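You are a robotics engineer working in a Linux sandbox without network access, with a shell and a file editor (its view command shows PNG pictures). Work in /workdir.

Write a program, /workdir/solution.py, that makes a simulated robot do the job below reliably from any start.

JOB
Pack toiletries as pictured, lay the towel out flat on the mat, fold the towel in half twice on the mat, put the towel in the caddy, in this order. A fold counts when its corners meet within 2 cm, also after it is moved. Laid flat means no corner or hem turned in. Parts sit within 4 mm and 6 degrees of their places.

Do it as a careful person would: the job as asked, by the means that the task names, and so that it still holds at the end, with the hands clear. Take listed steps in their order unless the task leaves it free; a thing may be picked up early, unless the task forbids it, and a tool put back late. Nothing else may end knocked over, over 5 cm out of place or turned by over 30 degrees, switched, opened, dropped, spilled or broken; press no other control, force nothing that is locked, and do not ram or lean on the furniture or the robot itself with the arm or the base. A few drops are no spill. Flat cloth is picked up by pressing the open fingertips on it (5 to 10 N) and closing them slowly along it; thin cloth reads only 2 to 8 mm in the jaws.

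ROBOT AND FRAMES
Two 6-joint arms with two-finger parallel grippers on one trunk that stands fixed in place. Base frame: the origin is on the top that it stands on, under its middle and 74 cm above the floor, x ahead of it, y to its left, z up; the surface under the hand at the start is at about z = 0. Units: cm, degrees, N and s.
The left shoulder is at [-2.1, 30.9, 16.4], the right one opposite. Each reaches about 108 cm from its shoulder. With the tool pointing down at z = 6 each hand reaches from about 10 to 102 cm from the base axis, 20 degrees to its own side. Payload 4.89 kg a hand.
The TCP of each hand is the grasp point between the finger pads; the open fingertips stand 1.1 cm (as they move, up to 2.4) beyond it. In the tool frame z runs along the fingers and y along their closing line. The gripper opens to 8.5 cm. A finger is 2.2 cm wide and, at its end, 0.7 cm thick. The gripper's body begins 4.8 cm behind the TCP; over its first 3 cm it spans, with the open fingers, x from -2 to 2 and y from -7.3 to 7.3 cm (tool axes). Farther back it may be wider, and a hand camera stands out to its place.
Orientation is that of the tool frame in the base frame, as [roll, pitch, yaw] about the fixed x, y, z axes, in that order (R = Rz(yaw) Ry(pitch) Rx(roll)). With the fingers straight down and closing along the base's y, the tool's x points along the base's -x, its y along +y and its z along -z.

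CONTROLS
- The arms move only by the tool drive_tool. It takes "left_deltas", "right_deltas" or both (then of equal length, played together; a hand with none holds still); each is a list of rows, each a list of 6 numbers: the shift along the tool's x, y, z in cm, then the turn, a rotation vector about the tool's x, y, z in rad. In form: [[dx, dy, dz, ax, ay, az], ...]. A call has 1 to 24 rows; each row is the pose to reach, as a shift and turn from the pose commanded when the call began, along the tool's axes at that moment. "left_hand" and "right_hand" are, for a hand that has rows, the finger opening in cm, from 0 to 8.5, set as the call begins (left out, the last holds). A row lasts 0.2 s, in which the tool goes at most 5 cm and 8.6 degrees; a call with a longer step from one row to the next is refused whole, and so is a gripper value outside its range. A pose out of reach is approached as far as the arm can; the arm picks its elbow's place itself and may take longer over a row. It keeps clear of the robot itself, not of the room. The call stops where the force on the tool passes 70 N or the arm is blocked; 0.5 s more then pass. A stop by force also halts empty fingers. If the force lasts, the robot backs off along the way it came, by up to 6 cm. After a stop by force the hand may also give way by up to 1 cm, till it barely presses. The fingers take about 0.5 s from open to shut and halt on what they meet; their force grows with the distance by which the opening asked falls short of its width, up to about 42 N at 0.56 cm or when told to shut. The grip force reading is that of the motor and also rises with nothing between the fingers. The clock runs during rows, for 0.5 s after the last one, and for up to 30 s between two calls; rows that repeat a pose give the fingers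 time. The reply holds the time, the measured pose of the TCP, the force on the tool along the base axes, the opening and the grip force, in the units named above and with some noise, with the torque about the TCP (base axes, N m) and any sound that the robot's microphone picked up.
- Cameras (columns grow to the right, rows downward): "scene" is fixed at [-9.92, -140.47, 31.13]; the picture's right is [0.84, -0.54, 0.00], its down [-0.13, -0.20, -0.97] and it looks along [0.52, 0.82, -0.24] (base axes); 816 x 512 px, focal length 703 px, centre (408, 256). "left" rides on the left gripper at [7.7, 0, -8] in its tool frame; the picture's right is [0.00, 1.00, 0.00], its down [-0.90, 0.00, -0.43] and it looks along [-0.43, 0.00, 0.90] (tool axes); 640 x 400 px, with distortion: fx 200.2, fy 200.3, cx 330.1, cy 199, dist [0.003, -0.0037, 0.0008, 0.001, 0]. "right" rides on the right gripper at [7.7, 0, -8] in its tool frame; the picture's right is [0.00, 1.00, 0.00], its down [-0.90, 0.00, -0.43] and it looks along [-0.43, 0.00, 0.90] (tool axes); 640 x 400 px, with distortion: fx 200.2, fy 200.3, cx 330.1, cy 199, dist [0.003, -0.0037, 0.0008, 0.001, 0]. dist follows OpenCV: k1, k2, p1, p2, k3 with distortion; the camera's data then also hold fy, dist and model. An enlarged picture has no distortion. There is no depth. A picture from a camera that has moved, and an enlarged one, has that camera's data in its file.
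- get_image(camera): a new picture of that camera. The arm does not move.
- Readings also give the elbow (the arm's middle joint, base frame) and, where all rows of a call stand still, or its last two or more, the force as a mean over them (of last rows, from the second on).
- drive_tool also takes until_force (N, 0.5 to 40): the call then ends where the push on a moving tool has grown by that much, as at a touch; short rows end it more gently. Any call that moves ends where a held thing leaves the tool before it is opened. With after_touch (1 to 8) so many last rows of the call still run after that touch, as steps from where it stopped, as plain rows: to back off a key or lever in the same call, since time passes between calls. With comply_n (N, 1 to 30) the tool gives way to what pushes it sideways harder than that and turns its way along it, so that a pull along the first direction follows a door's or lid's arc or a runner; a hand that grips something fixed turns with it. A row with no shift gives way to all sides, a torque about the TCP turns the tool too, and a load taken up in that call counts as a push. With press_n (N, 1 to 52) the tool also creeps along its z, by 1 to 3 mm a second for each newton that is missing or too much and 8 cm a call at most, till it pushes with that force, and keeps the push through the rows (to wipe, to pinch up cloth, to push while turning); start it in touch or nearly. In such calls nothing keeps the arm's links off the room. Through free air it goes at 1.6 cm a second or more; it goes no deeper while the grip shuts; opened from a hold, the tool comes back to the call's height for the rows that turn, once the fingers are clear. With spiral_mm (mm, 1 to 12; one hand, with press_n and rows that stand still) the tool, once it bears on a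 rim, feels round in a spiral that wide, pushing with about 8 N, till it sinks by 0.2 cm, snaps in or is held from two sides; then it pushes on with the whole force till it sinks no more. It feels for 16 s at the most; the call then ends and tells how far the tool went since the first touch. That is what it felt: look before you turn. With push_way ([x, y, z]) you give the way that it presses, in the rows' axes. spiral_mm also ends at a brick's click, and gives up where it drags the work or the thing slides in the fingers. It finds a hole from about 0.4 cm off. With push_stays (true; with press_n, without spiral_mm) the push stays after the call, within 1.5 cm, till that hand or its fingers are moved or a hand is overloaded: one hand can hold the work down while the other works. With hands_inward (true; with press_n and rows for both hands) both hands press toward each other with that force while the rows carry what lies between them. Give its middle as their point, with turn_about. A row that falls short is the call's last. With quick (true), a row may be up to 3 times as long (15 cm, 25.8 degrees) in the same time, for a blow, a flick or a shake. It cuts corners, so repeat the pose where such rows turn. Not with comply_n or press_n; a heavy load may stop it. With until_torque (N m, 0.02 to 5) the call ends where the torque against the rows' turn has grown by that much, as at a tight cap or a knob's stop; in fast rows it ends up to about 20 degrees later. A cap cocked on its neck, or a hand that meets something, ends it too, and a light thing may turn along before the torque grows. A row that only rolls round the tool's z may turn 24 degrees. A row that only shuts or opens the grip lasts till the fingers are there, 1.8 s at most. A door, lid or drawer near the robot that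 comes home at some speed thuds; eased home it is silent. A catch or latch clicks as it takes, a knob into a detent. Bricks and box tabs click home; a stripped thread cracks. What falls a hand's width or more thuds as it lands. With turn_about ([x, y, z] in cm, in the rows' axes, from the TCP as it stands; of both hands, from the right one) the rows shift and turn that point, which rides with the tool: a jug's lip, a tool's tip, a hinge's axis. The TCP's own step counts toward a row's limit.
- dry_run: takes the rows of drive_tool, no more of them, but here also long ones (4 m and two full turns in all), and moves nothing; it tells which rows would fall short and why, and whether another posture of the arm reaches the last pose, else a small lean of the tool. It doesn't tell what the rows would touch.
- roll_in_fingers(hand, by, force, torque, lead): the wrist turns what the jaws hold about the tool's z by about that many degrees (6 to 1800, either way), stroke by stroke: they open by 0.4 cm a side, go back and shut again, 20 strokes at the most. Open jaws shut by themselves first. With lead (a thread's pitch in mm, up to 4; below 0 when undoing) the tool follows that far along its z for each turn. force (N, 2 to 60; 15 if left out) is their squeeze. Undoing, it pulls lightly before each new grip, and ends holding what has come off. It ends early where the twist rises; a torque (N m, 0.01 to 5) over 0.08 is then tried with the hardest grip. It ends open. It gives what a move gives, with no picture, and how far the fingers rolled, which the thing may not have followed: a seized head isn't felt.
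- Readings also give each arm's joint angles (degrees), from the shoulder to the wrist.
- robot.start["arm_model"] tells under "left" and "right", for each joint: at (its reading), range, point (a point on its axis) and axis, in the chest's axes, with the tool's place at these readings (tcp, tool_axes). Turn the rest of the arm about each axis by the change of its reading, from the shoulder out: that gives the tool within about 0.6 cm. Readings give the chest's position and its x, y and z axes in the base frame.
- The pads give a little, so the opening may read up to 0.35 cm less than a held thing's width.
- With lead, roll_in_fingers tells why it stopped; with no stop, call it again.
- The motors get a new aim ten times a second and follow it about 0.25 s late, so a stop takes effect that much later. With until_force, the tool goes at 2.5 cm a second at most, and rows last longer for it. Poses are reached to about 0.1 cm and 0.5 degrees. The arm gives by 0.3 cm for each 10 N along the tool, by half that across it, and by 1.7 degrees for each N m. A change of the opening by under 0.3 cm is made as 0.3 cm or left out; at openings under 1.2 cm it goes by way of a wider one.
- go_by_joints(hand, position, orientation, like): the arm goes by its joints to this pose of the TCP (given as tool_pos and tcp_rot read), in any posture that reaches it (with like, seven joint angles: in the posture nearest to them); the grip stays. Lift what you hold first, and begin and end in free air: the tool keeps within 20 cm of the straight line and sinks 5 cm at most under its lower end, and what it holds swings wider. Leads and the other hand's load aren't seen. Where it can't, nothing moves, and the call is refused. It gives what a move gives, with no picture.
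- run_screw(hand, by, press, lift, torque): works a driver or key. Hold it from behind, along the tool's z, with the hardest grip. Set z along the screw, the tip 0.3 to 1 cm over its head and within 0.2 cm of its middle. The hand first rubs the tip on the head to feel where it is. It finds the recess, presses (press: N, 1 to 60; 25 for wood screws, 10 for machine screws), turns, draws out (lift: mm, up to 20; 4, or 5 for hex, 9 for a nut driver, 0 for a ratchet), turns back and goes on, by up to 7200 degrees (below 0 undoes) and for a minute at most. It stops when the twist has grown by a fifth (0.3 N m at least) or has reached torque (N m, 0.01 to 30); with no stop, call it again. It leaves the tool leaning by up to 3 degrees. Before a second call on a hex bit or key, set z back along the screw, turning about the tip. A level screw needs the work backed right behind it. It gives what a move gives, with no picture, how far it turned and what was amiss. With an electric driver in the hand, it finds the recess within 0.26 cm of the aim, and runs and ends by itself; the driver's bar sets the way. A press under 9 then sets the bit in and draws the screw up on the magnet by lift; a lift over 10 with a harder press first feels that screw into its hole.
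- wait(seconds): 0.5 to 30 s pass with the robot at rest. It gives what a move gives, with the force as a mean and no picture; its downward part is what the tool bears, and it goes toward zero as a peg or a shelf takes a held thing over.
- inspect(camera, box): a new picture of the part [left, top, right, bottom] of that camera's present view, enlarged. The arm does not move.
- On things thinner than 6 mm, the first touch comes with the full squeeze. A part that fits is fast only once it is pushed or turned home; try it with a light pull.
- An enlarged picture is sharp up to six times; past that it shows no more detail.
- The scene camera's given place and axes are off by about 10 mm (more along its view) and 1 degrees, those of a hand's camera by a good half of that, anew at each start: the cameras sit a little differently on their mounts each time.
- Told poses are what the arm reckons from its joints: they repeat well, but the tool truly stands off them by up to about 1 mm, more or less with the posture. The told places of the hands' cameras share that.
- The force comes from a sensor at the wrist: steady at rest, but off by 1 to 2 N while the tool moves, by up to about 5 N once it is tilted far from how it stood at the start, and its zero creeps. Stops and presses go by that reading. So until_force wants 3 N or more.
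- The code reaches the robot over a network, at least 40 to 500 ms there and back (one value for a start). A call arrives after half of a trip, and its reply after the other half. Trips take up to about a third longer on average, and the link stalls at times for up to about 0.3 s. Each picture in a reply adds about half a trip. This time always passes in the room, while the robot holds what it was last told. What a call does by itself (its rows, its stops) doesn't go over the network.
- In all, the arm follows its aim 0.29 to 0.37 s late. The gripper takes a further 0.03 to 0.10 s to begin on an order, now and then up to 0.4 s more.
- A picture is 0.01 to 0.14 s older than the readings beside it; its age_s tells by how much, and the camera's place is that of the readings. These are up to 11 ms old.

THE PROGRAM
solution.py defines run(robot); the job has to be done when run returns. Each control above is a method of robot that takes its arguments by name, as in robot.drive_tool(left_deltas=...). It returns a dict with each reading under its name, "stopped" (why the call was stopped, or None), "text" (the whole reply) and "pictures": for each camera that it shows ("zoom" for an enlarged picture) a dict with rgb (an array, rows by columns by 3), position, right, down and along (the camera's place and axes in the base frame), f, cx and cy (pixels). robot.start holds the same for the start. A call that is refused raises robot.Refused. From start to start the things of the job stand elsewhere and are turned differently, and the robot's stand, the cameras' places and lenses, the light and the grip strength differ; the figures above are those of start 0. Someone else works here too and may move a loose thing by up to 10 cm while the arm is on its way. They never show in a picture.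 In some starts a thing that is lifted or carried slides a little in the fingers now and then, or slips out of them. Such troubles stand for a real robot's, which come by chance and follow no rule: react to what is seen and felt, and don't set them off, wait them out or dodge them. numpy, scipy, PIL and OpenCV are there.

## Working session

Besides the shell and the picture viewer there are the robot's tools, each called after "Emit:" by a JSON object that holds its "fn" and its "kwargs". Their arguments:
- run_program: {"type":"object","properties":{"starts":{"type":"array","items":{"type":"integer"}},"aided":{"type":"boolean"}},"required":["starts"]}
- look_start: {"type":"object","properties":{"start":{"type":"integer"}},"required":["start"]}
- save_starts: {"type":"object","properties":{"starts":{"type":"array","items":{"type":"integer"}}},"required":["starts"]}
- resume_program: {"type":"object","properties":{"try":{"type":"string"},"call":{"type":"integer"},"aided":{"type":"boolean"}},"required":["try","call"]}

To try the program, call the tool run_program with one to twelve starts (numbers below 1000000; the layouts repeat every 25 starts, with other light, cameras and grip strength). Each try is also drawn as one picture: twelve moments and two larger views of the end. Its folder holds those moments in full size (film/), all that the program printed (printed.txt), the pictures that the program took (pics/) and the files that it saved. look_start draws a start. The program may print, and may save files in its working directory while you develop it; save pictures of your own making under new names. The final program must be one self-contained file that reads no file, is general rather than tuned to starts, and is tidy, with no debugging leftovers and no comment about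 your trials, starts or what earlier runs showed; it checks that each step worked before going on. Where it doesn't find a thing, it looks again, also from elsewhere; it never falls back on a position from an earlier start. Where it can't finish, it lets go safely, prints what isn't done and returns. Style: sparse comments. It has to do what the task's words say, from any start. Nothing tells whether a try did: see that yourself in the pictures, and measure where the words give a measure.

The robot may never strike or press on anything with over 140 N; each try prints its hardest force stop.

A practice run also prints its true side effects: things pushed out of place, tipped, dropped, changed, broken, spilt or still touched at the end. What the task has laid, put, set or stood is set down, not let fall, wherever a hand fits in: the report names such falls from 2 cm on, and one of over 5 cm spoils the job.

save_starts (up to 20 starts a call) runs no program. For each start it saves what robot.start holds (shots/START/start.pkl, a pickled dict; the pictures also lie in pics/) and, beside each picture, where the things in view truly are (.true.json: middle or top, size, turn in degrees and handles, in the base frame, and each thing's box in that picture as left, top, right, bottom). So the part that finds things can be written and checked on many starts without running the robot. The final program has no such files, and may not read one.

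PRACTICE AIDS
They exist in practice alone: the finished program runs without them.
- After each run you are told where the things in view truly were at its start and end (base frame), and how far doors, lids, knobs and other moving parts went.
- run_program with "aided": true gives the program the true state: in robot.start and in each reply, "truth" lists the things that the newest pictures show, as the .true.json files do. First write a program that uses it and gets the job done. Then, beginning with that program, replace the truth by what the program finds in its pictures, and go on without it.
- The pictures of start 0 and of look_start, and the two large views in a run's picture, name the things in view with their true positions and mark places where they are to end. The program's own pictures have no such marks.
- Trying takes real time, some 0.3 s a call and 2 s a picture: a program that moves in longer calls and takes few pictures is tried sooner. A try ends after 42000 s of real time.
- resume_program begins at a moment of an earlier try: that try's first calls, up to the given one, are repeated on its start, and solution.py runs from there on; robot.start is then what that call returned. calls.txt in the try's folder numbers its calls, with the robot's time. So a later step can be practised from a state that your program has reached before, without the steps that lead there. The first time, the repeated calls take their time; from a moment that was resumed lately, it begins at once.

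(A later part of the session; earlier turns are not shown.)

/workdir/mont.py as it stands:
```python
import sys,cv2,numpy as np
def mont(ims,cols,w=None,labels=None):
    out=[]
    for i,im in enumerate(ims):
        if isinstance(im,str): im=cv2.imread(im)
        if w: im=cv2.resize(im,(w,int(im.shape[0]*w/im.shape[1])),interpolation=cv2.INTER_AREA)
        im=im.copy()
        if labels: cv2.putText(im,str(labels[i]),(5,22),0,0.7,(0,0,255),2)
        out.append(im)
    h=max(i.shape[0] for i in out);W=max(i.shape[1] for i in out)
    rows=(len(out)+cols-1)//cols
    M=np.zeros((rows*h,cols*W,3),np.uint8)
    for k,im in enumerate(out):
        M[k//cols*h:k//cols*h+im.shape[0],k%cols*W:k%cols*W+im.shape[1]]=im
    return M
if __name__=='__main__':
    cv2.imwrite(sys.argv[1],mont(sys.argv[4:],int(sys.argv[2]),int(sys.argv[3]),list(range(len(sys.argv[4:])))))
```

```bash
cd /workdir && cat src/c_pack.py src/e_run.py src/z_dev.py tmp/off.py see.py
```

```text
# ---------------------------------------------------------------- packing

def is_hollow(view, pose):
    """Tells the open dish, with its shaded inner walls, from the plain top of the lid."""
    grid = np.stack(np.meshgrid(np.linspace(-3.8, 3.8, 30), np.linspace(-2.4, 2.4, 20), [1.7]), -1)[:, :, 0]
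    shade = view.sample(view.log[..., 1], apply(pose, grid))
    return np.percentile(abs(shade - cv2.GaussianBlur(shade, (0, 0), 2)), 60) > 0.025


def nearest_turn(pose, yaw):
    """Of a pose and its half turn, the one that heads nearer to this yaw."""
    return pose if abs(wrap(heading(pose) - yaw)) <= 90 else pose @ frame(yaw=180)


class Packer:
    """Puts the five parts into the caddy with the right hand, in the leaflet's order."""

    LOOK_HEIGHT = 14.0
    CARRY_HEIGHT = 4.0

    def __init__(self, rig):
        self.arm = rig.right
        self.poses = {}

    def run(self):
        self.find_caddy()
        for part in PARTS:
            for _ in range(6):
                held = self.pick(part)
                if held is not None and self.place(part, held) and self.is_seated(part):
                    break
            else:
                raise Unfinished(f"the {part.name} would not go into its place")

    def find_caddy(self):
        """Finds the caddy and calibrates the hand's camera on it."""
        arm = self.arm
        for y in (-45, -80, -15) * 2:
            arm.travel(tool(34, y, 40), 38)
            for guess in arm.look().search(CADDY, 0)[:1]:
                x, y, _ = spot(guess)
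                views = []
                for pose in (tool(39, y + 12, 24), tool(40, y + 10, 22, -160), tool(x + 11, y, 14, -90)):
                    arm.travel(pose, 22)
                    views.append(arm.look(apply(pose, (8, 0, 20))))
                    guess = fit([views[-1].sighting(CADDY, guess)], guess, ON_LEVEL)
                found, gap = calibrate(arm, views, {CADDY: guess})
                if gap < 0.6:
                    self.poses[CADDY] = min(
                        (found[CADDY], found[CADDY] @ frame(yaw=180)),
                        key=lambda pose: views[0].sample(views[0].log[..., 2], apply(pose, [BOTTLE.seat]))[0])
                    for view in views[:2]:
                        for part in PARTS:
                            self.spot_part(view, part)
                    return
                arm.mount = np.eye(4)
        raise Unfinished("the caddy was not found")

    def spot_part(self, view, part):
        for pose in view.search(part, 0.4):
            if part.colour is not GREEN or is_hollow(view, pose) == (part is DISH):
                self.poses[part] = nearest_turn(pose, 0 if part is BOTTLE else -90)
                return True
        return False

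    def look_down_on(self, point):
        x, y = np.clip(point[0], 32, 50), point[1] - CAMERA_OFFSET + 2
        self.arm.travel(tool(x, y, self.LOOK_HEIGHT, -90))
        return self.arm.look(point)

    def find(self, part):
        """Returns a view from above in which the part has just been found."""
        y = self.poses[CADDY][1, 3]
        for lookout in (tool(38, y + 14, 24, -90), tool(39, y + 18, 26), tool(39, y, 30), tool(39, y + 38, 30),
                        tool(34, y + 14, 30, -150), None):
            if part in self.poses:
                view = self.look_down_on(spot(self.poses.pop(part)))
                if self.spot_part(view, part):
                    return view
            if lookout is not None:
                self.arm.travel(lookout)
                self.spot_part(self.arm.look(apply(lookout, (8, 0, 20))), part)
        raise Unfinished(f"the {part.name} was not found")

    def grasp(self, part):
        pose = self.poses[part]
        x, y, z = spot(pose)
        yaw = -90 if part is CAP else heading(pose)
        return self.arm.within_reach(tool(x, y, z + part.grip_height, yaw)) @ frame(z=-tip_reach(part.grip_width))

    def pick(self, part):
        """Takes hold of the part; returns its pose in the tool frame, or None."""
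        arm = self.arm
        above = self.find(part).sighting(part, self.poses[part])
        rise = part.size[2] - part.grip_height + 1.5
        hover = shifted(self.grasp(part), z=rise)
        arm.travel(at_height(hover, self.LOOK_HEIGHT), opening=part.grip_width + 1.6)
        if not arm.move(hover, until_force=8):
            return None
        close = arm.look(spot(self.poses[part])).sighting(part, self.poses[part])
        self.poses[part] = fit([above, close], self.poses[part], ANYHOW)
        if min(above.agreement(self.poses[part]), close.agreement(self.poses[part])) < 0.7:
            return None
        grasp = self.grasp(part)
        if not arm.move(shifted(grasp, z=rise - 0.7), grasp, until_force=6):
            return None
        arm.stay(2, opening=part.grip_width - 0.6)
        if abs(arm.opening - part.grip_width) > 0.45:
            arm.stay(opening=min(8.5, part.grip_width + 2.5))
            return None
        held = inv(arm.pose) @ self.poses[part]
        arm.look()
        return frame(held[0, 3], 0, held[2, 3]) @ DOWN

    def carry(self, part, held, goal):
        """Carries the part low over the table, on the robot's side of the standing bottle."""
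        arm = self.arm
        start = at_height(arm.pose @ held, self.CARRY_HEIGHT)
        start = frame(*spot(start), heading(start))
        stops = [start, at_height(goal, self.CARRY_HEIGHT), goal]
        if PARTS.index(part) < PARTS.index(BOTTLE):
            lane = self.poses[BOTTLE][0, 3] - 9.5
            stops[1:1] = [shifted(pose, x=min(0, lane - pose[0, 3])) for pose in stops[:2]]
        return arm.move(*(arm.within_reach(pose) @ inv(held) for pose in stops), step=2)

    def seat(self, part):
        return self.poses[CADDY] @ frame(*part.seat, -90)

    def place(self, part, held):
        arm = self.arm
        above = max(self.CARRY_HEIGHT, part.seat[2] + 2)
        self.carry(part, held, at_height(shifted(self.seat(part), x=-8), above))
        view = arm.look()
        self.poses[CADDY] = fit([view.sighting(CADDY, self.poses[CADDY])], self.poses[CADDY], ON_LEVEL)
        seen = view.sighting(part, arm.pose @ held)
        now = inv(arm.pose) @ fit([seen], arm.pose @ held, IN_JAWS)
        note("held", spot(held), "seen", spot(now), turn_between(held, now), seen.agreement(arm.pose @ now), self.poses[CADDY])
        goal = self.seat(part) @ inv(held)
        arm.move(shifted(goal, z=above - part.seat[2]), step=2)
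        arm.move(shifted(goal, z=-0.3), step=0.3, until_force=5)
        note("touch", spot(arm.pose) - spot(goal))
        arm.stay(5, press_n=12)
        note("press", spot(arm.pose) - spot(goal))
        arm.stay(opening=part.grip_width + 0.8)
        if part.clicks:
            top = at_height(goal, part.seat[2] + part.size[2] + tip_reach(0))
            arm.move(shifted(top, z=2))
            arm.stay(opening=0)
            arm.move(shifted(top, z=-0.5), step=0.3, until_force=5)
            note("top", spot(arm.pose) - spot(top))
            for force in (25, 50):
                arm.stay(4, press_n=force)
                note("push", spot(arm.pose) - spot(top))
        self.poses[part] = self.seat(part)
        return True

    def is_seated(self, part):
        view = self.look_down_on(spot(self.seat(part)))
        self.poses[CADDY] = fit([view.sighting(CADDY, self.poses[CADDY])], self.poses[CADDY], ON_LEVEL)
        seen = view.sighting(part, self.seat(part))
        pose = fit([seen], self.seat(part), ANYHOW)
        note("seated", spot(pose) - spot(self.seat(part)), turn_between(self.seat(part), pose), seen.agreement(pose), self.poses[CADDY])
        return True


def run(robot):
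    rig = Rig(robot)
    rig.drive({arm: arm.path(tool(*arm.pose[:2, 3], 38)) for arm in (rig.left, rig.right)})
    rig.left.travel(tool(36, 55, 40))
    Packer(rig).run()


# ================================================================ dev harness
import pickle, sys, traceback
np.set_printoptions(precision=2, suppress=True, linewidth=250)
_log = open('log.txt', 'w')
def _fmt(a):
    if isinstance(a, np.ndarray) and a.shape == (4, 4): return f'{np.r_[spot(a), heading(a)]}'
    if isinstance(a, (float, np.floating)): return f'{a:.2f}'
    return str(a).replace('\n', '')
def note(*a): print('  #', *map(_fmt, a), file=_log, flush=True)
_WATCH = ('caddy', 'soap dish', 'pink soap', 'soap dish lid', 'travel shampoo', 'shampoo cap', 'towel', 'white toiletry tray')
class _Spy:
    def __init__(s, robot): s._r = robot; s.start = robot.start; s.Refused = robot.Refused; s.n = 0; s.T = {}; s.truth = robot.start.get('truth'); s.all = {}
    def __getattr__(s, name):
        f = getattr(s._r, name)
        def call(**kw):
            rep = f(**kw); s.n += 1; s.last = rep
            who = [fr.name for fr in traceback.extract_stack()[:-1] if fr.name not in ('drive', 'move', 'stay', 'travel', '_look', 'look', '<listcomp>', '<dictcomp>')][-1]
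            if name == 'drive_tool':
                for h in ('left', 'right'):
                    if h + '_deltas' in kw:
                        o = {k: round(v, 1) for k, v in kw.items() if isinstance(v, (int, float))}
                        snd = [l for l in rep['text'].split('\n') if not l.startswith(('left_', 'right_', 'time_s', 'chest', 'stopped in', 'left joints', 'right joints', 'truth'))]
                        print(f"{s.n} {who} {h[0]} t={rep['time_s']} p={rep[h+'_tool_pos']} r={rep[h+'_tcp_rot']} F={rep[h+'_contact_force']} o={rep[h+'_opening']} g={rep[h+'_grip_force']} {o or ''} {'STOP ' + rep['stopped'].replace('the force on the tool changed by as much as was asked; the', 'touch' + ' ' * 200)[11:150].strip() if rep['stopped'] else ''} {snd or ''}", file=_log, flush=True)
            if rep.get('truth'):
                s.truth = rep['truth']
                for t in s.truth:
                    if t['name'] in _WATCH and 'centre' in t:
                        s.all[t['name']] = t
                        v = np.r_[t['centre'], t['yaw'] / 10, t['tilt'] / 10] if 'yaw' in t else np.r_[np.ravel(t['own_corners']), t['top_z']] / 3
                        if t['name'] not in s.T or abs(v - s.T[t['name']]).max() > .05:
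                            s.T[t['name']] = v
                            print('      =', t['name'], *((t['centre'], t['yaw'], t['tilt']) if 'yaw' in t else (t['own_corners'], t['top_z'], t['lies_open'])), file=_log, flush=True)
            s.who = who
            return rep
        return call
_plain_look = Arm.look
def _look(self, *a, **k):
    v = _plain_look(self, *a, **k); s = self.rig.robot
    name = f'w{s.n:03d}_{s.who}_{self.name[0]}'
    print(name, file=_log, flush=True)
    pickle.dump(dict(pic=s.last['pictures']['zoom'], truth=list(s.all.values()), mount=self.mount, st={k: x for k, x in self.rig.readings.items() if k not in ('pictures', 'truth')}), open(name + '.pkl', 'wb'))
    return v
Arm.look = _look
_plain_run = run
def run(robot):
    global SPY
    SPY = _Spy(robot)
    try: (globals().get('dev_run') or _plain_run)(SPY)
    except Exception:
        print(traceback.format_exc(), file=_log, flush=True); raise
import pickle,glob,time,sys,os
sys.path.insert(0,'/workdir')
for f in sorted(glob.glob('/workdir/src/[a-e]_*.py')): exec(compile(open(f).read(),f,'exec'))
from mont import mont
np.set_printoptions(precision=2,suppress=True,linewidth=200)
NAMES={CADDY:'caddy',DISH:'soap dish',SOAP:'pink soap',LID:'soap dish lid',BOTTLE:'travel shampoo',CAP:'shampoo cap'}
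class Fake: start={}
def load(path,arm):
    d=pickle.load(open(path,'rb')); arm.rig.readings=d['st']
    if 'mount' in d: arm.mount=d['mount']
    v=View(arm,d['pic']); v.T={t['name']:t for t in (d['truth'] or []) if 'centre' in t}; v.d=d; return v
def tpose(T,th):
    t=T[NAMES[th]]; return frame(*t['centre'][:2],t['foot_top_z'][0],t['yaw']+(90 if th is CADDY else 0))
def err(a,b): return np.r_[spot(a)-spot(b),wrap(heading(a)-heading(b),180)]
def draw(v,*masks):
    im=v.rgb[...,::-1].astype(np.uint8).copy()
    for m,c in zip(masks,[(0,0,255),(255,255,255),(0,255,255),(255,0,255)]*5):
        cv2.drawContours(im,cv2.findContours(m.astype(np.uint8),cv2.RETR_LIST,cv2.CHAIN_APPROX_NONE)[0],-1,c,1)
    return im
# see.py RUN_GLOB PATTERN [cols] [width]: montage of saved views -> tmp/m.jpg
import sys,glob,pickle,re,cv2
from mont import mont
fs=[f for f in sorted(glob.glob(f'runs/{sys.argv[1]}/w*.pkl')) if re.search(sys.argv[2],f.split('/')[-1])]
cv2.imwrite('tmp/m.jpg',mont([pickle.load(open(f,'rb'))['pic']['rgb'][...,::-1] for f in fs],int(sys.argv[3]) if len(sys.argv)>3 else 4,int(sys.argv[4]) if len(sys.argv)>4 else 480,[f.split('start')[1][:-4] for f in fs])); print(len(fs))
```

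```bash
cd /workdir && cat lib0.py exp1.py mont.py; python3 see.py 018_start4 'w0' 5 400
```

```text
import numpy as np, cv2, time, pickle
from scipy.spatial.transform import Rotation as Rot, Slerp

def down(yaw=0.0, pitch=0.0):
    """Fingers down; yaw about base z; pitch about the tool's y."""
    return Rot.from_euler('z', yaw, degrees=True).as_matrix() @ np.diag([-1.0, 1.0, -1.0]) @ Rot.from_euler('y', pitch, degrees=True).as_matrix()

class Bot:
    def __init__(s, robot):
        s.r = robot; s.st = dict(robot.start); s.n = 0
    def upd(s, rep):
        s.st.update({k: v for k, v in rep.items() if k != 'pictures'}); return rep
    def pos(s, h): return np.array(s.st[h + '_tool_pos'], float)
    def R(s, h): return Rot.from_euler('xyz', s.st[h + '_tcp_rot'], degrees=True).as_matrix()
    def F(s, h): return np.array(s.st[h + '_contact_force'], float)
    def line(s, p0, R0, p1, R1, step=4.5, ang=8.0, n=None):
        rv = Rot.from_matrix(R0.T @ R1).as_rotvec()
        if n is None:
            n = max(1, int(np.ceil(np.linalg.norm(p1 - p0) / step)), int(np.ceil(np.degrees(np.linalg.norm(rv)) / ang)))
        return [(p0 + (p1 - p0) * k / n, R0 @ Rot.from_rotvec(rv * k / n).as_matrix()) for k in range(1, n + 1)]
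    def play(s, paths, grip=None, **kw):
        n = max(len(p) for p in paths.values())
        paths = {h: list(p) + [p[-1]] * (n - len(p)) for h, p in paths.items()}
        for i in range(0, n, 24):
            a = dict(kw)
            for h, p in paths.items():
                p0, R0 = (s.pos(h), s.R(h)) if i == 0 else p[i - 1]
                a[h + '_deltas'] = [[*map(float, R0.T @ (q - p0)), *map(float, Rot.from_matrix(R0.T @ R).as_rotvec())] for q, R in p[i:i + 24]]
                if grip is not None and i == 0:
                    g = grip.get(h) if isinstance(grip, dict) else grip
                    if g is not None: a[h + '_hand'] = float(g)
            rep = s.upd(s.r.drive_tool(**a))
            if rep['stopped']: break
        return rep
    def go(s, h, p=None, R=None, grip=None, step=4.5, ang=8.0, hold=0, **kw):
        p = s.pos(h) if p is None else np.array(p, float)
        R = s.R(h) if R is None else R
        path = s.line(s.pos(h), s.R(h), p, R, step, ang)
        return s.play({h: path + [path[-1]] * hold}, grip, **kw)
    def still(s, h, n=2, grip=None, **kw):
        a = {h + '_deltas': [[0.0] * 6] * n}
        if grip is not None: a[h + '_hand'] = float(grip)
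        return s.upd(s.r.drive_tool(**a, **kw))
    def show(s, h, tag=''):
        print(f"""{tag} t={s.st['time_s']} p={s.st[h+'_tool_pos']} r={s.st[h+'_tcp_rot']} F={s.st[h+'_contact_force']} M={s.st[h+'_moment']} o={s.st[h+'_opening']} g={s.st[h+'_grip_force']} stop={str(s.st["stopped"])[:110]}""")
    def pic(s, cam, name=None, box=None):
        rep = s.r.get_image(camera=cam) if box is None else s.r.inspect(camera=cam, box=[int(v) for v in box])
        p = rep['pictures'][cam if box is None else 'zoom']
        s.truth = rep.get('truth')
        if name:
            pickle.dump(dict(pic=p, truth=rep.get('truth'), st={k: v for k, v in s.st.items() if k not in ('pictures',)}), open(name + '.pkl', 'wb'))
            cv2.imwrite(name + '.png', p['rgb'][..., ::-1])
        return p

def thing(b, name, key='centre'):
    return [t for t in b.st['truth'] if t['name'] == name and key in t][0]
def corners(b, tag=None):
    t = thing(b, 'towel')
    if tag: print('  towel', tag, t['own_corners'], 'top', t['top_z'], 'open', t['lies_open'], 'c', t['centre'], {k:v for k,v in t.items() if k not in ('own_corners','top_z','lies_open','centre','name','corners','box')})
    return np.array(t['own_corners'])
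def proj(p, X):
    d = np.asarray(X, float) - p['position']
    z = d @ p['along']
    return np.stack([p['cx'] + p['f'] * (d @ p['right']) / z, p['cy'] + p['f'] * (d @ p['down']) / z], -1), z
def watch(b, name, X, size=30, cam='scene'):
    if cam not in b.r.start['pictures']: b.r.start['pictures'][cam] = b.r.get_image(camera=cam)['pictures'][cam]
    if cam == 'scene': p = b.r.start['pictures']['scene']
    else:
        p = dict(b.r.start['pictures'][cam]); R = b.R(cam)
        p.update(position=b.pos(cam) + R @ [7.7, 0, -8], right=R @ [0, 1, 0], down=R @ [-.902, 0, -.4315], along=R @ [-.4315, 0, .902])
    (u, v), z = proj(p, X)
    H, W = p['rgb'].shape[:2]
    w = min(W / 2, size * p['f'] / z); h = w * H / W
    u = np.clip(u, w, W - w); v = np.clip(v, h, H - h)
    b.n += 1
    return b.pic(cam, f'w{b.n:02d}_{name}', [u - w, v - h, u + w, v + h])

_log = open('log.txt', 'w')
import builtins
def print(*a): builtins.print(*a, file=_log, flush=True)

def unit(v): v = np.asarray(v, float); return v / np.linalg.norm(v)
def go2(b, T, grip=None, step=4.5, **kw):
    n = max(len(b.line(b.pos(h), b.R(h), np.array(p, float), R, step)) for h, (p, R) in T.items())
    return b.play({h: b.line(b.pos(h), b.R(h), np.array(p, float), R, n=n) for h, (p, R) in T.items()}, grip, **kw)
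def pinch(b, h, xy, R, op=5.0, f=7, z0=3.6):
    b.go(h, [*xy, z0], R, grip=op)
    b.go(h, [*xy, 1], R, step=0.4, until_force=4); z = b.pos(h)[2]
    b.still(h, 2, grip=0, press_n=f); b.show(h, f'shut (touch {z})')

def still2(b, n=1, grip=None, **kw):
    g = {} if grip is None else dict(left_hand=grip, right_hand=grip)
    return b.upd(b.r.drive_tool(left_deltas=[[0]*6]*n, right_deltas=[[0]*6]*n, **g, **kw))
def stage1(b):
    c = corners(b, 'start')
    R = down(0)
    m = c[1] + (c[2] - c[1]) * .85
    go2(b, {'left': ([45, 36, 25], down(-90)), 'right': ([*m[:2], 10], R)})
    pinch(b, 'right', m[:2] + [0, 0.7], R)
    p = b.pos('right')
    b.play({'right': [(p + [0, 0, 1], R)] + b.line(p + [0, 0, 1], R, p + [7, -10.5, 0.7], R, 2)})
    b.still('right', 1, grip=4)
    b.go('right', b.pos('right') + [0, 0, 7], R)
    c = corners(b, 'rel')
    u = unit((c[3] - c[2])[:2]); v = np.array([u[1], -u[0]]); yaw = np.degrees(np.arctan2(v[1], v[0]))
    G = {'left': c[3, :2] - 2.5 * u - .7 * v, 'right': c[2, :2] + 2.5 * u - .7 * v}
    RR = {'left': down(yaw - 90), 'right': down(yaw + 90)}
    go2(b, {h: ([*G[h], 7], RR[h]) for h in G}, grip=5)
    go2(b, {h: ([*G[h], 2.9], RR[h]) for h in G})
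    still2(b, 2, press_n=7); b.show('left'); b.show('right')
    still2(b, 2, 0, press_n=7); b.show('left'); b.show('right')
    for h in G: watch(b, 'shut', b.pos(h) - [0, 0, 1.5], 5, h)
    c = corners(b, 'shut')
    E = {'left': c[0, :2] - 2.7 * u + 4.2 * v, 'right': c[1, :2] + 2.7 * u + 4.2 * v}
    P0 = {h: b.pos(h) for h in G}
    b.play({h: [(P0[h] + ([*E[h], 4.2] - P0[h]) * (1 - np.cos(a)) / 2 + [0, 0, 7 * np.sin(a)], RR[h]) for a in np.linspace(0, 1, 17)[1:] * np.pi] for h in G})
    b.show('left'); b.show('right', 'arc'); corners(b, 'arc')
    still2(b, 1, 5); corners(b, 'open')
    go2(b, {h: (b.pos(h) + [*(-6 * v), 0], RR[h]) for h in G}, step=1)
    go2(b, {h: (b.pos(h) + [8, 0, 8], RR[h]) for h in G}, step=2.5)
    for h in G: watch(b, 'rel', [*(E[h] + [2, 0]), 0], 14, h)
    corners(b, 'rel')
    go2(b, {'left': ([55, 35, 25], down(0)), 'right': ([35, -12, 15], down(0))})
    watch(b, 'rel', [38, 7, 0], 35)
def roll(R, a): return R @ Rot.from_euler('x', a, degrees=True).as_matrix()
def stage2(b, off, op, tilt, short, dx=5.5, H=9, zend=5.4):
    c = corners(b)
    R = down(0); h = 'right'
    pinch(b, h, c[1, :2] + [dx, off], roll(R, tilt), op=op, z0=4)
    watch(b, 'shut', b.pos(h) - [0, 0, 1.5], 12, h)
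    c = corners(b, 'shut')
    p0 = b.pos(h); e = np.array([c[0, 0] + dx, c[0, 1] - short, zend])
    for k in range(1, 3):
        b.play({h: [(p0 + (e - p0) * (1 - np.cos(a)) / 2 + [0, 0, H * np.sin(a)], R) for a in np.linspace(k - 1, k, 10)[1:] / 2 * np.pi]}); b.show(h, 'arc')
        watch(b, 'arc', b.pos(h) - [0, 0, 1.5], 22, h)
        corners(b, 'arc')
    b.still(h, 1, grip=6); corners(b, 'open')
    watch(b, 'open', b.pos(h) - [0, 0, 1.5], 22, h)
    b.go(h, b.pos(h) + [0, 7, 0], R, step=1)
    b.go(h, b.pos(h) + [-5, -12, 12], R)
    watch(b, 'rel', b.pos(h) + [5, 0, -15], 18, h)
    corners(b, 'rel')
def stage3(b, off, op, tilt):
    c = corners(b); h = 'right'
    R = down(0); m = c.mean(0)
    b.go(h, [m[0] + 5.5, m[1] - off, 9], roll(R, tilt), grip=op)
    pinch(b, h, m[:2] + [5.5, -off], roll(R, tilt), op=op, z0=5)
    watch(b, 'shut', b.pos(h) - [0, 0, 1.5], 14, h)
    corners(b, 'shut')
    p = b.pos(h)
    b.go(h, p + [0, 0, 4], R, step=1.5); b.show(h); corners(b, 'up')
    watch(b, 'up', b.pos(h) - [0, 0, 1.5], 14, h)
    b.go(h, p + [0, -12, 22], R, step=2.5); b.show(h); corners(b, 'up')
    b.go('left', [52, -5, 14], down(-110, -45))
    b.go(h, [40, -20, 25], down(-45), step=4)
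    b.go(h, [27, -51, 25], roll(down(-90), 40), step=3); b.show(h); corners(b, 'over')
    watch(b, 'over', [30, -51, 10], 22, 'left')
    for q, t in [((25, -51, 19), 40), ((29, -51, 12), 40), ((34, -51, 7), 30), ((36, -51, 4.5), 0)]:
        b.go(h, q, roll(down(-90), t), step=2, ang=6); b.show(h); corners(b, 'lay')
        watch(b, 'over', [30, -51, 8], 20, 'left')
    b.still(h, 1, grip=7); corners(b, 'open')
    b.go(h, b.pos(h) + [0, 0, 14], step=2.5); corners(b, 'rel')
    watch(b, 'over', [30, -51, 3], 18, 'left')
    watch(b, 'rel', [30, -51, 1], 22, h)
def stage3b(b, y, op, tilt, xs):
    c = corners(b); h = 'right'
    R = down(0)
    go2(b, {h: ([33.5, y, 9], roll(R, tilt)), 'left': ([52, 16, 10], down(-150, -30))}, grip={h: op})
    pinch(b, h, [33.5, y], roll(R, tilt), op=op, z0=5)
    watch(b, 'shut', b.pos(h) - [0, 0, 1.5], 14, h)
    corners(b, 'shut')
    p = b.pos(h)
    b.go(h, p + [0, 0, 4], R, step=1.5); b.show(h); corners(b, 'up')
    watch(b, 'up', b.pos(h) - [0, 0, 1.5], 14, h)
    b.go(h, p + [0, 0, 22], R, step=2.5); b.show(h); corners(b, 'up')
    b.go(h, [40, -25, 26], down(45), step=4)
    go2(b, {h: ([26, -51, 26], roll(down(90), -40)), 'left': ([30, -5, 22], down(-90, -25))}, step=3); b.show(h); corners(b, 'over')
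    for q, t in xs:
        b.go(h, (q[0], -51, q[1]), roll(down(90), -t), step=2, ang=6); b.show(h); corners(b, 'lay')
        watch(b, 'over', [30, -51, 8], 20, 'left')
    b.still(h, 1, grip=7); corners(b, 'open')
    b.go(h, b.pos(h) + [-3, 0, 14], step=2.5); corners(b, 'rel')
    watch(b, 'over', [30, -51, 3], 18, 'left')
    watch(b, 'rel', [30, -51, 1], 22, h)
def via(b, h, pts, step=2, ang=6, **kw):
    path = []; p, R = b.pos(h), b.R(h)
    for q, Q in pts:
        q = np.array(q, float); path += b.line(p, R, q, Q, step, ang); p, R = q, Q
    return b.play({h: path}, **kw)
def rel(b, tag):
    t = thing(b, 'towel'); c = np.array(t['own_corners'])
    print(f'  {tag}: c0 {c[0]} others', np.round(c[1:] - c[0], 1).tolist(), 'top', t['top_z'], 'open', t['lies_open'])
def cycle(b, off, op, back, tilt):
    c = corners(b); h = 'right'; R = down(0); m = c.mean(0)
    print('cycle', off, op, back, tilt)
    x = thing(b, 'towel')['centre'][0] - 1
    b.go(h, [x, m[1] - off, 8], R, grip=op)
    pinch(b, h, [x, m[1] - off], R, op=op, z0=4.5); rel(b, 'shut')
    p = b.pos(h)
    via(b, h, [(p + [0, -1, 4], R), (p + [0, -12, 17], R)], 3); rel(b, 'hang'); b.show(h)
    via(b, h, [(p + [0, -13, 14], R), (p + [0, -9, 12], R), (p + [0, back - 1, 4], roll(R, -tilt)), (p + [0, -1, 1], roll(R, -tilt / 2)), (p + [0, -1, 0.5], R)], 1.5); rel(b, 'down'); b.show(h)
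    watch(b, 'down', b.pos(h) - [3, 0, 1.5], 12, h)
    b.still(h, 2, press_n=6)
    b.still(h, 3, grip=op + 1, press_n=6); rel(b, 'open'); b.show(h)
    watch(b, 'open', b.pos(h) - [3, 0, 1.5], 12, h)
    b.go(h, b.pos(h) + [0, 0, 6], R); rel(b, 'rel')
    b.go(h, b.pos(h) + [-12, -4, 0], R); watch(b, 'rel', b.pos(h) + [8, 0, -7.5], 16, h)
def travel(b, h, p, R, **kw):
    base = np.array([6, 42 if h == 'left' else -42.0]); p = np.array(p, float)
    keep = min(30, np.linalg.norm(p[:2] - base), np.linalg.norm(b.pos(h)[:2] - base))
    path = b.line(b.pos(h), b.R(h), p, R, 3.8)
    for q, _ in path:
        r = np.linalg.norm(q[:2] - base)
        if r < keep: q[:2] = base + (q[:2] - base) * keep / r
    return b.play({h: path + path[-1:]}, **kw)
def run(robot):
    b = Bot(robot); h = 'right'
    go2(b, {k: (b.pos(k) * [1, 1, 0] + [0, 0, 38], down(0)) for k in ('left', 'right')})
    travel(b, 'left', [36, 55, 40], down(0)); b.show('left')
    travel(b, h, [32, -30, 42], down(0)); b.show(h)
    b.pic(h, 'survey'); b.st['truth'] = b.truth
    cx, cy, _ = thing(b, 'caddy')['centre']; my = thing(b, 'mat', 'top')['top'][1]
    for i, (p, R) in enumerate([([36, cy + 12, 24], down(0)), ([41, cy + 20, 14], down(0)), ([38, cy + 14, 22], down(-90)), ([cx + 12, cy, 14], down(-90)), ([40, cy + 12, 20], down(-150)), ([33, cy + 34, 8], down(-90, -15))]):
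        travel(b, h, p, R); b.show(h)
        if i in (0, 3): b.pic(h, f'v{i}raw')
        b.pic(h, f'v{i}', [110, 0, 550, 275])
    travel(b, h, [36, cy + 34, 30], down(-60))
    travel(b, h, [36, min(my + 5, 15), 32], down(0)); b.show(h)
    b.pic(h, 'towel')
    if my == -3:
        travel(b, h, [40, -42, 25], down(-90))
        for x in (30, 29, 28, 27, 26):
            p0, R0 = b.pos(h), b.R(h)
            print(x, robot.dry_run(right_deltas=[[*map(float, R0.T @ (np.array([x, -42, z]) - p0)), 0, 0, 0] for z in (20, 2.5)])['text'][:130])
import sys,cv2,numpy as np
def mont(ims,cols,w=None,labels=None):
    out=[]
    for i,im in enumerate(ims):
        if isinstance(im,str): im=cv2.imread(im)
        if w: im=cv2.resize(im,(w,int(im.shape[0]*w/im.shape[1])),interpolation=cv2.INTER_AREA)
        im=im.copy()
        if labels: cv2.putText(im,str(labels[i]),(5,22),0,0.7,(0,0,255),2)
        out.append(im)
    h=max(i.shape[0] for i in out);W=max(i.shape[1] for i in out)
    rows=(len(out)+cols-1)//cols
    M=np.zeros((rows*h,cols*W,3),np.uint8)
    for k,im in enumerate(out):
        M[k//cols*h:k//cols*h+im.shape[0],k%cols*W:k%cols*W+im.shape[1]]=im
    return M
if __name__=='__main__':
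    cv2.imwrite(sys.argv[1],mont(sys.argv[4:],int(sys.argv[2]),int(sys.argv[3]),list(range(len(sys.argv[4:])))))
29
```

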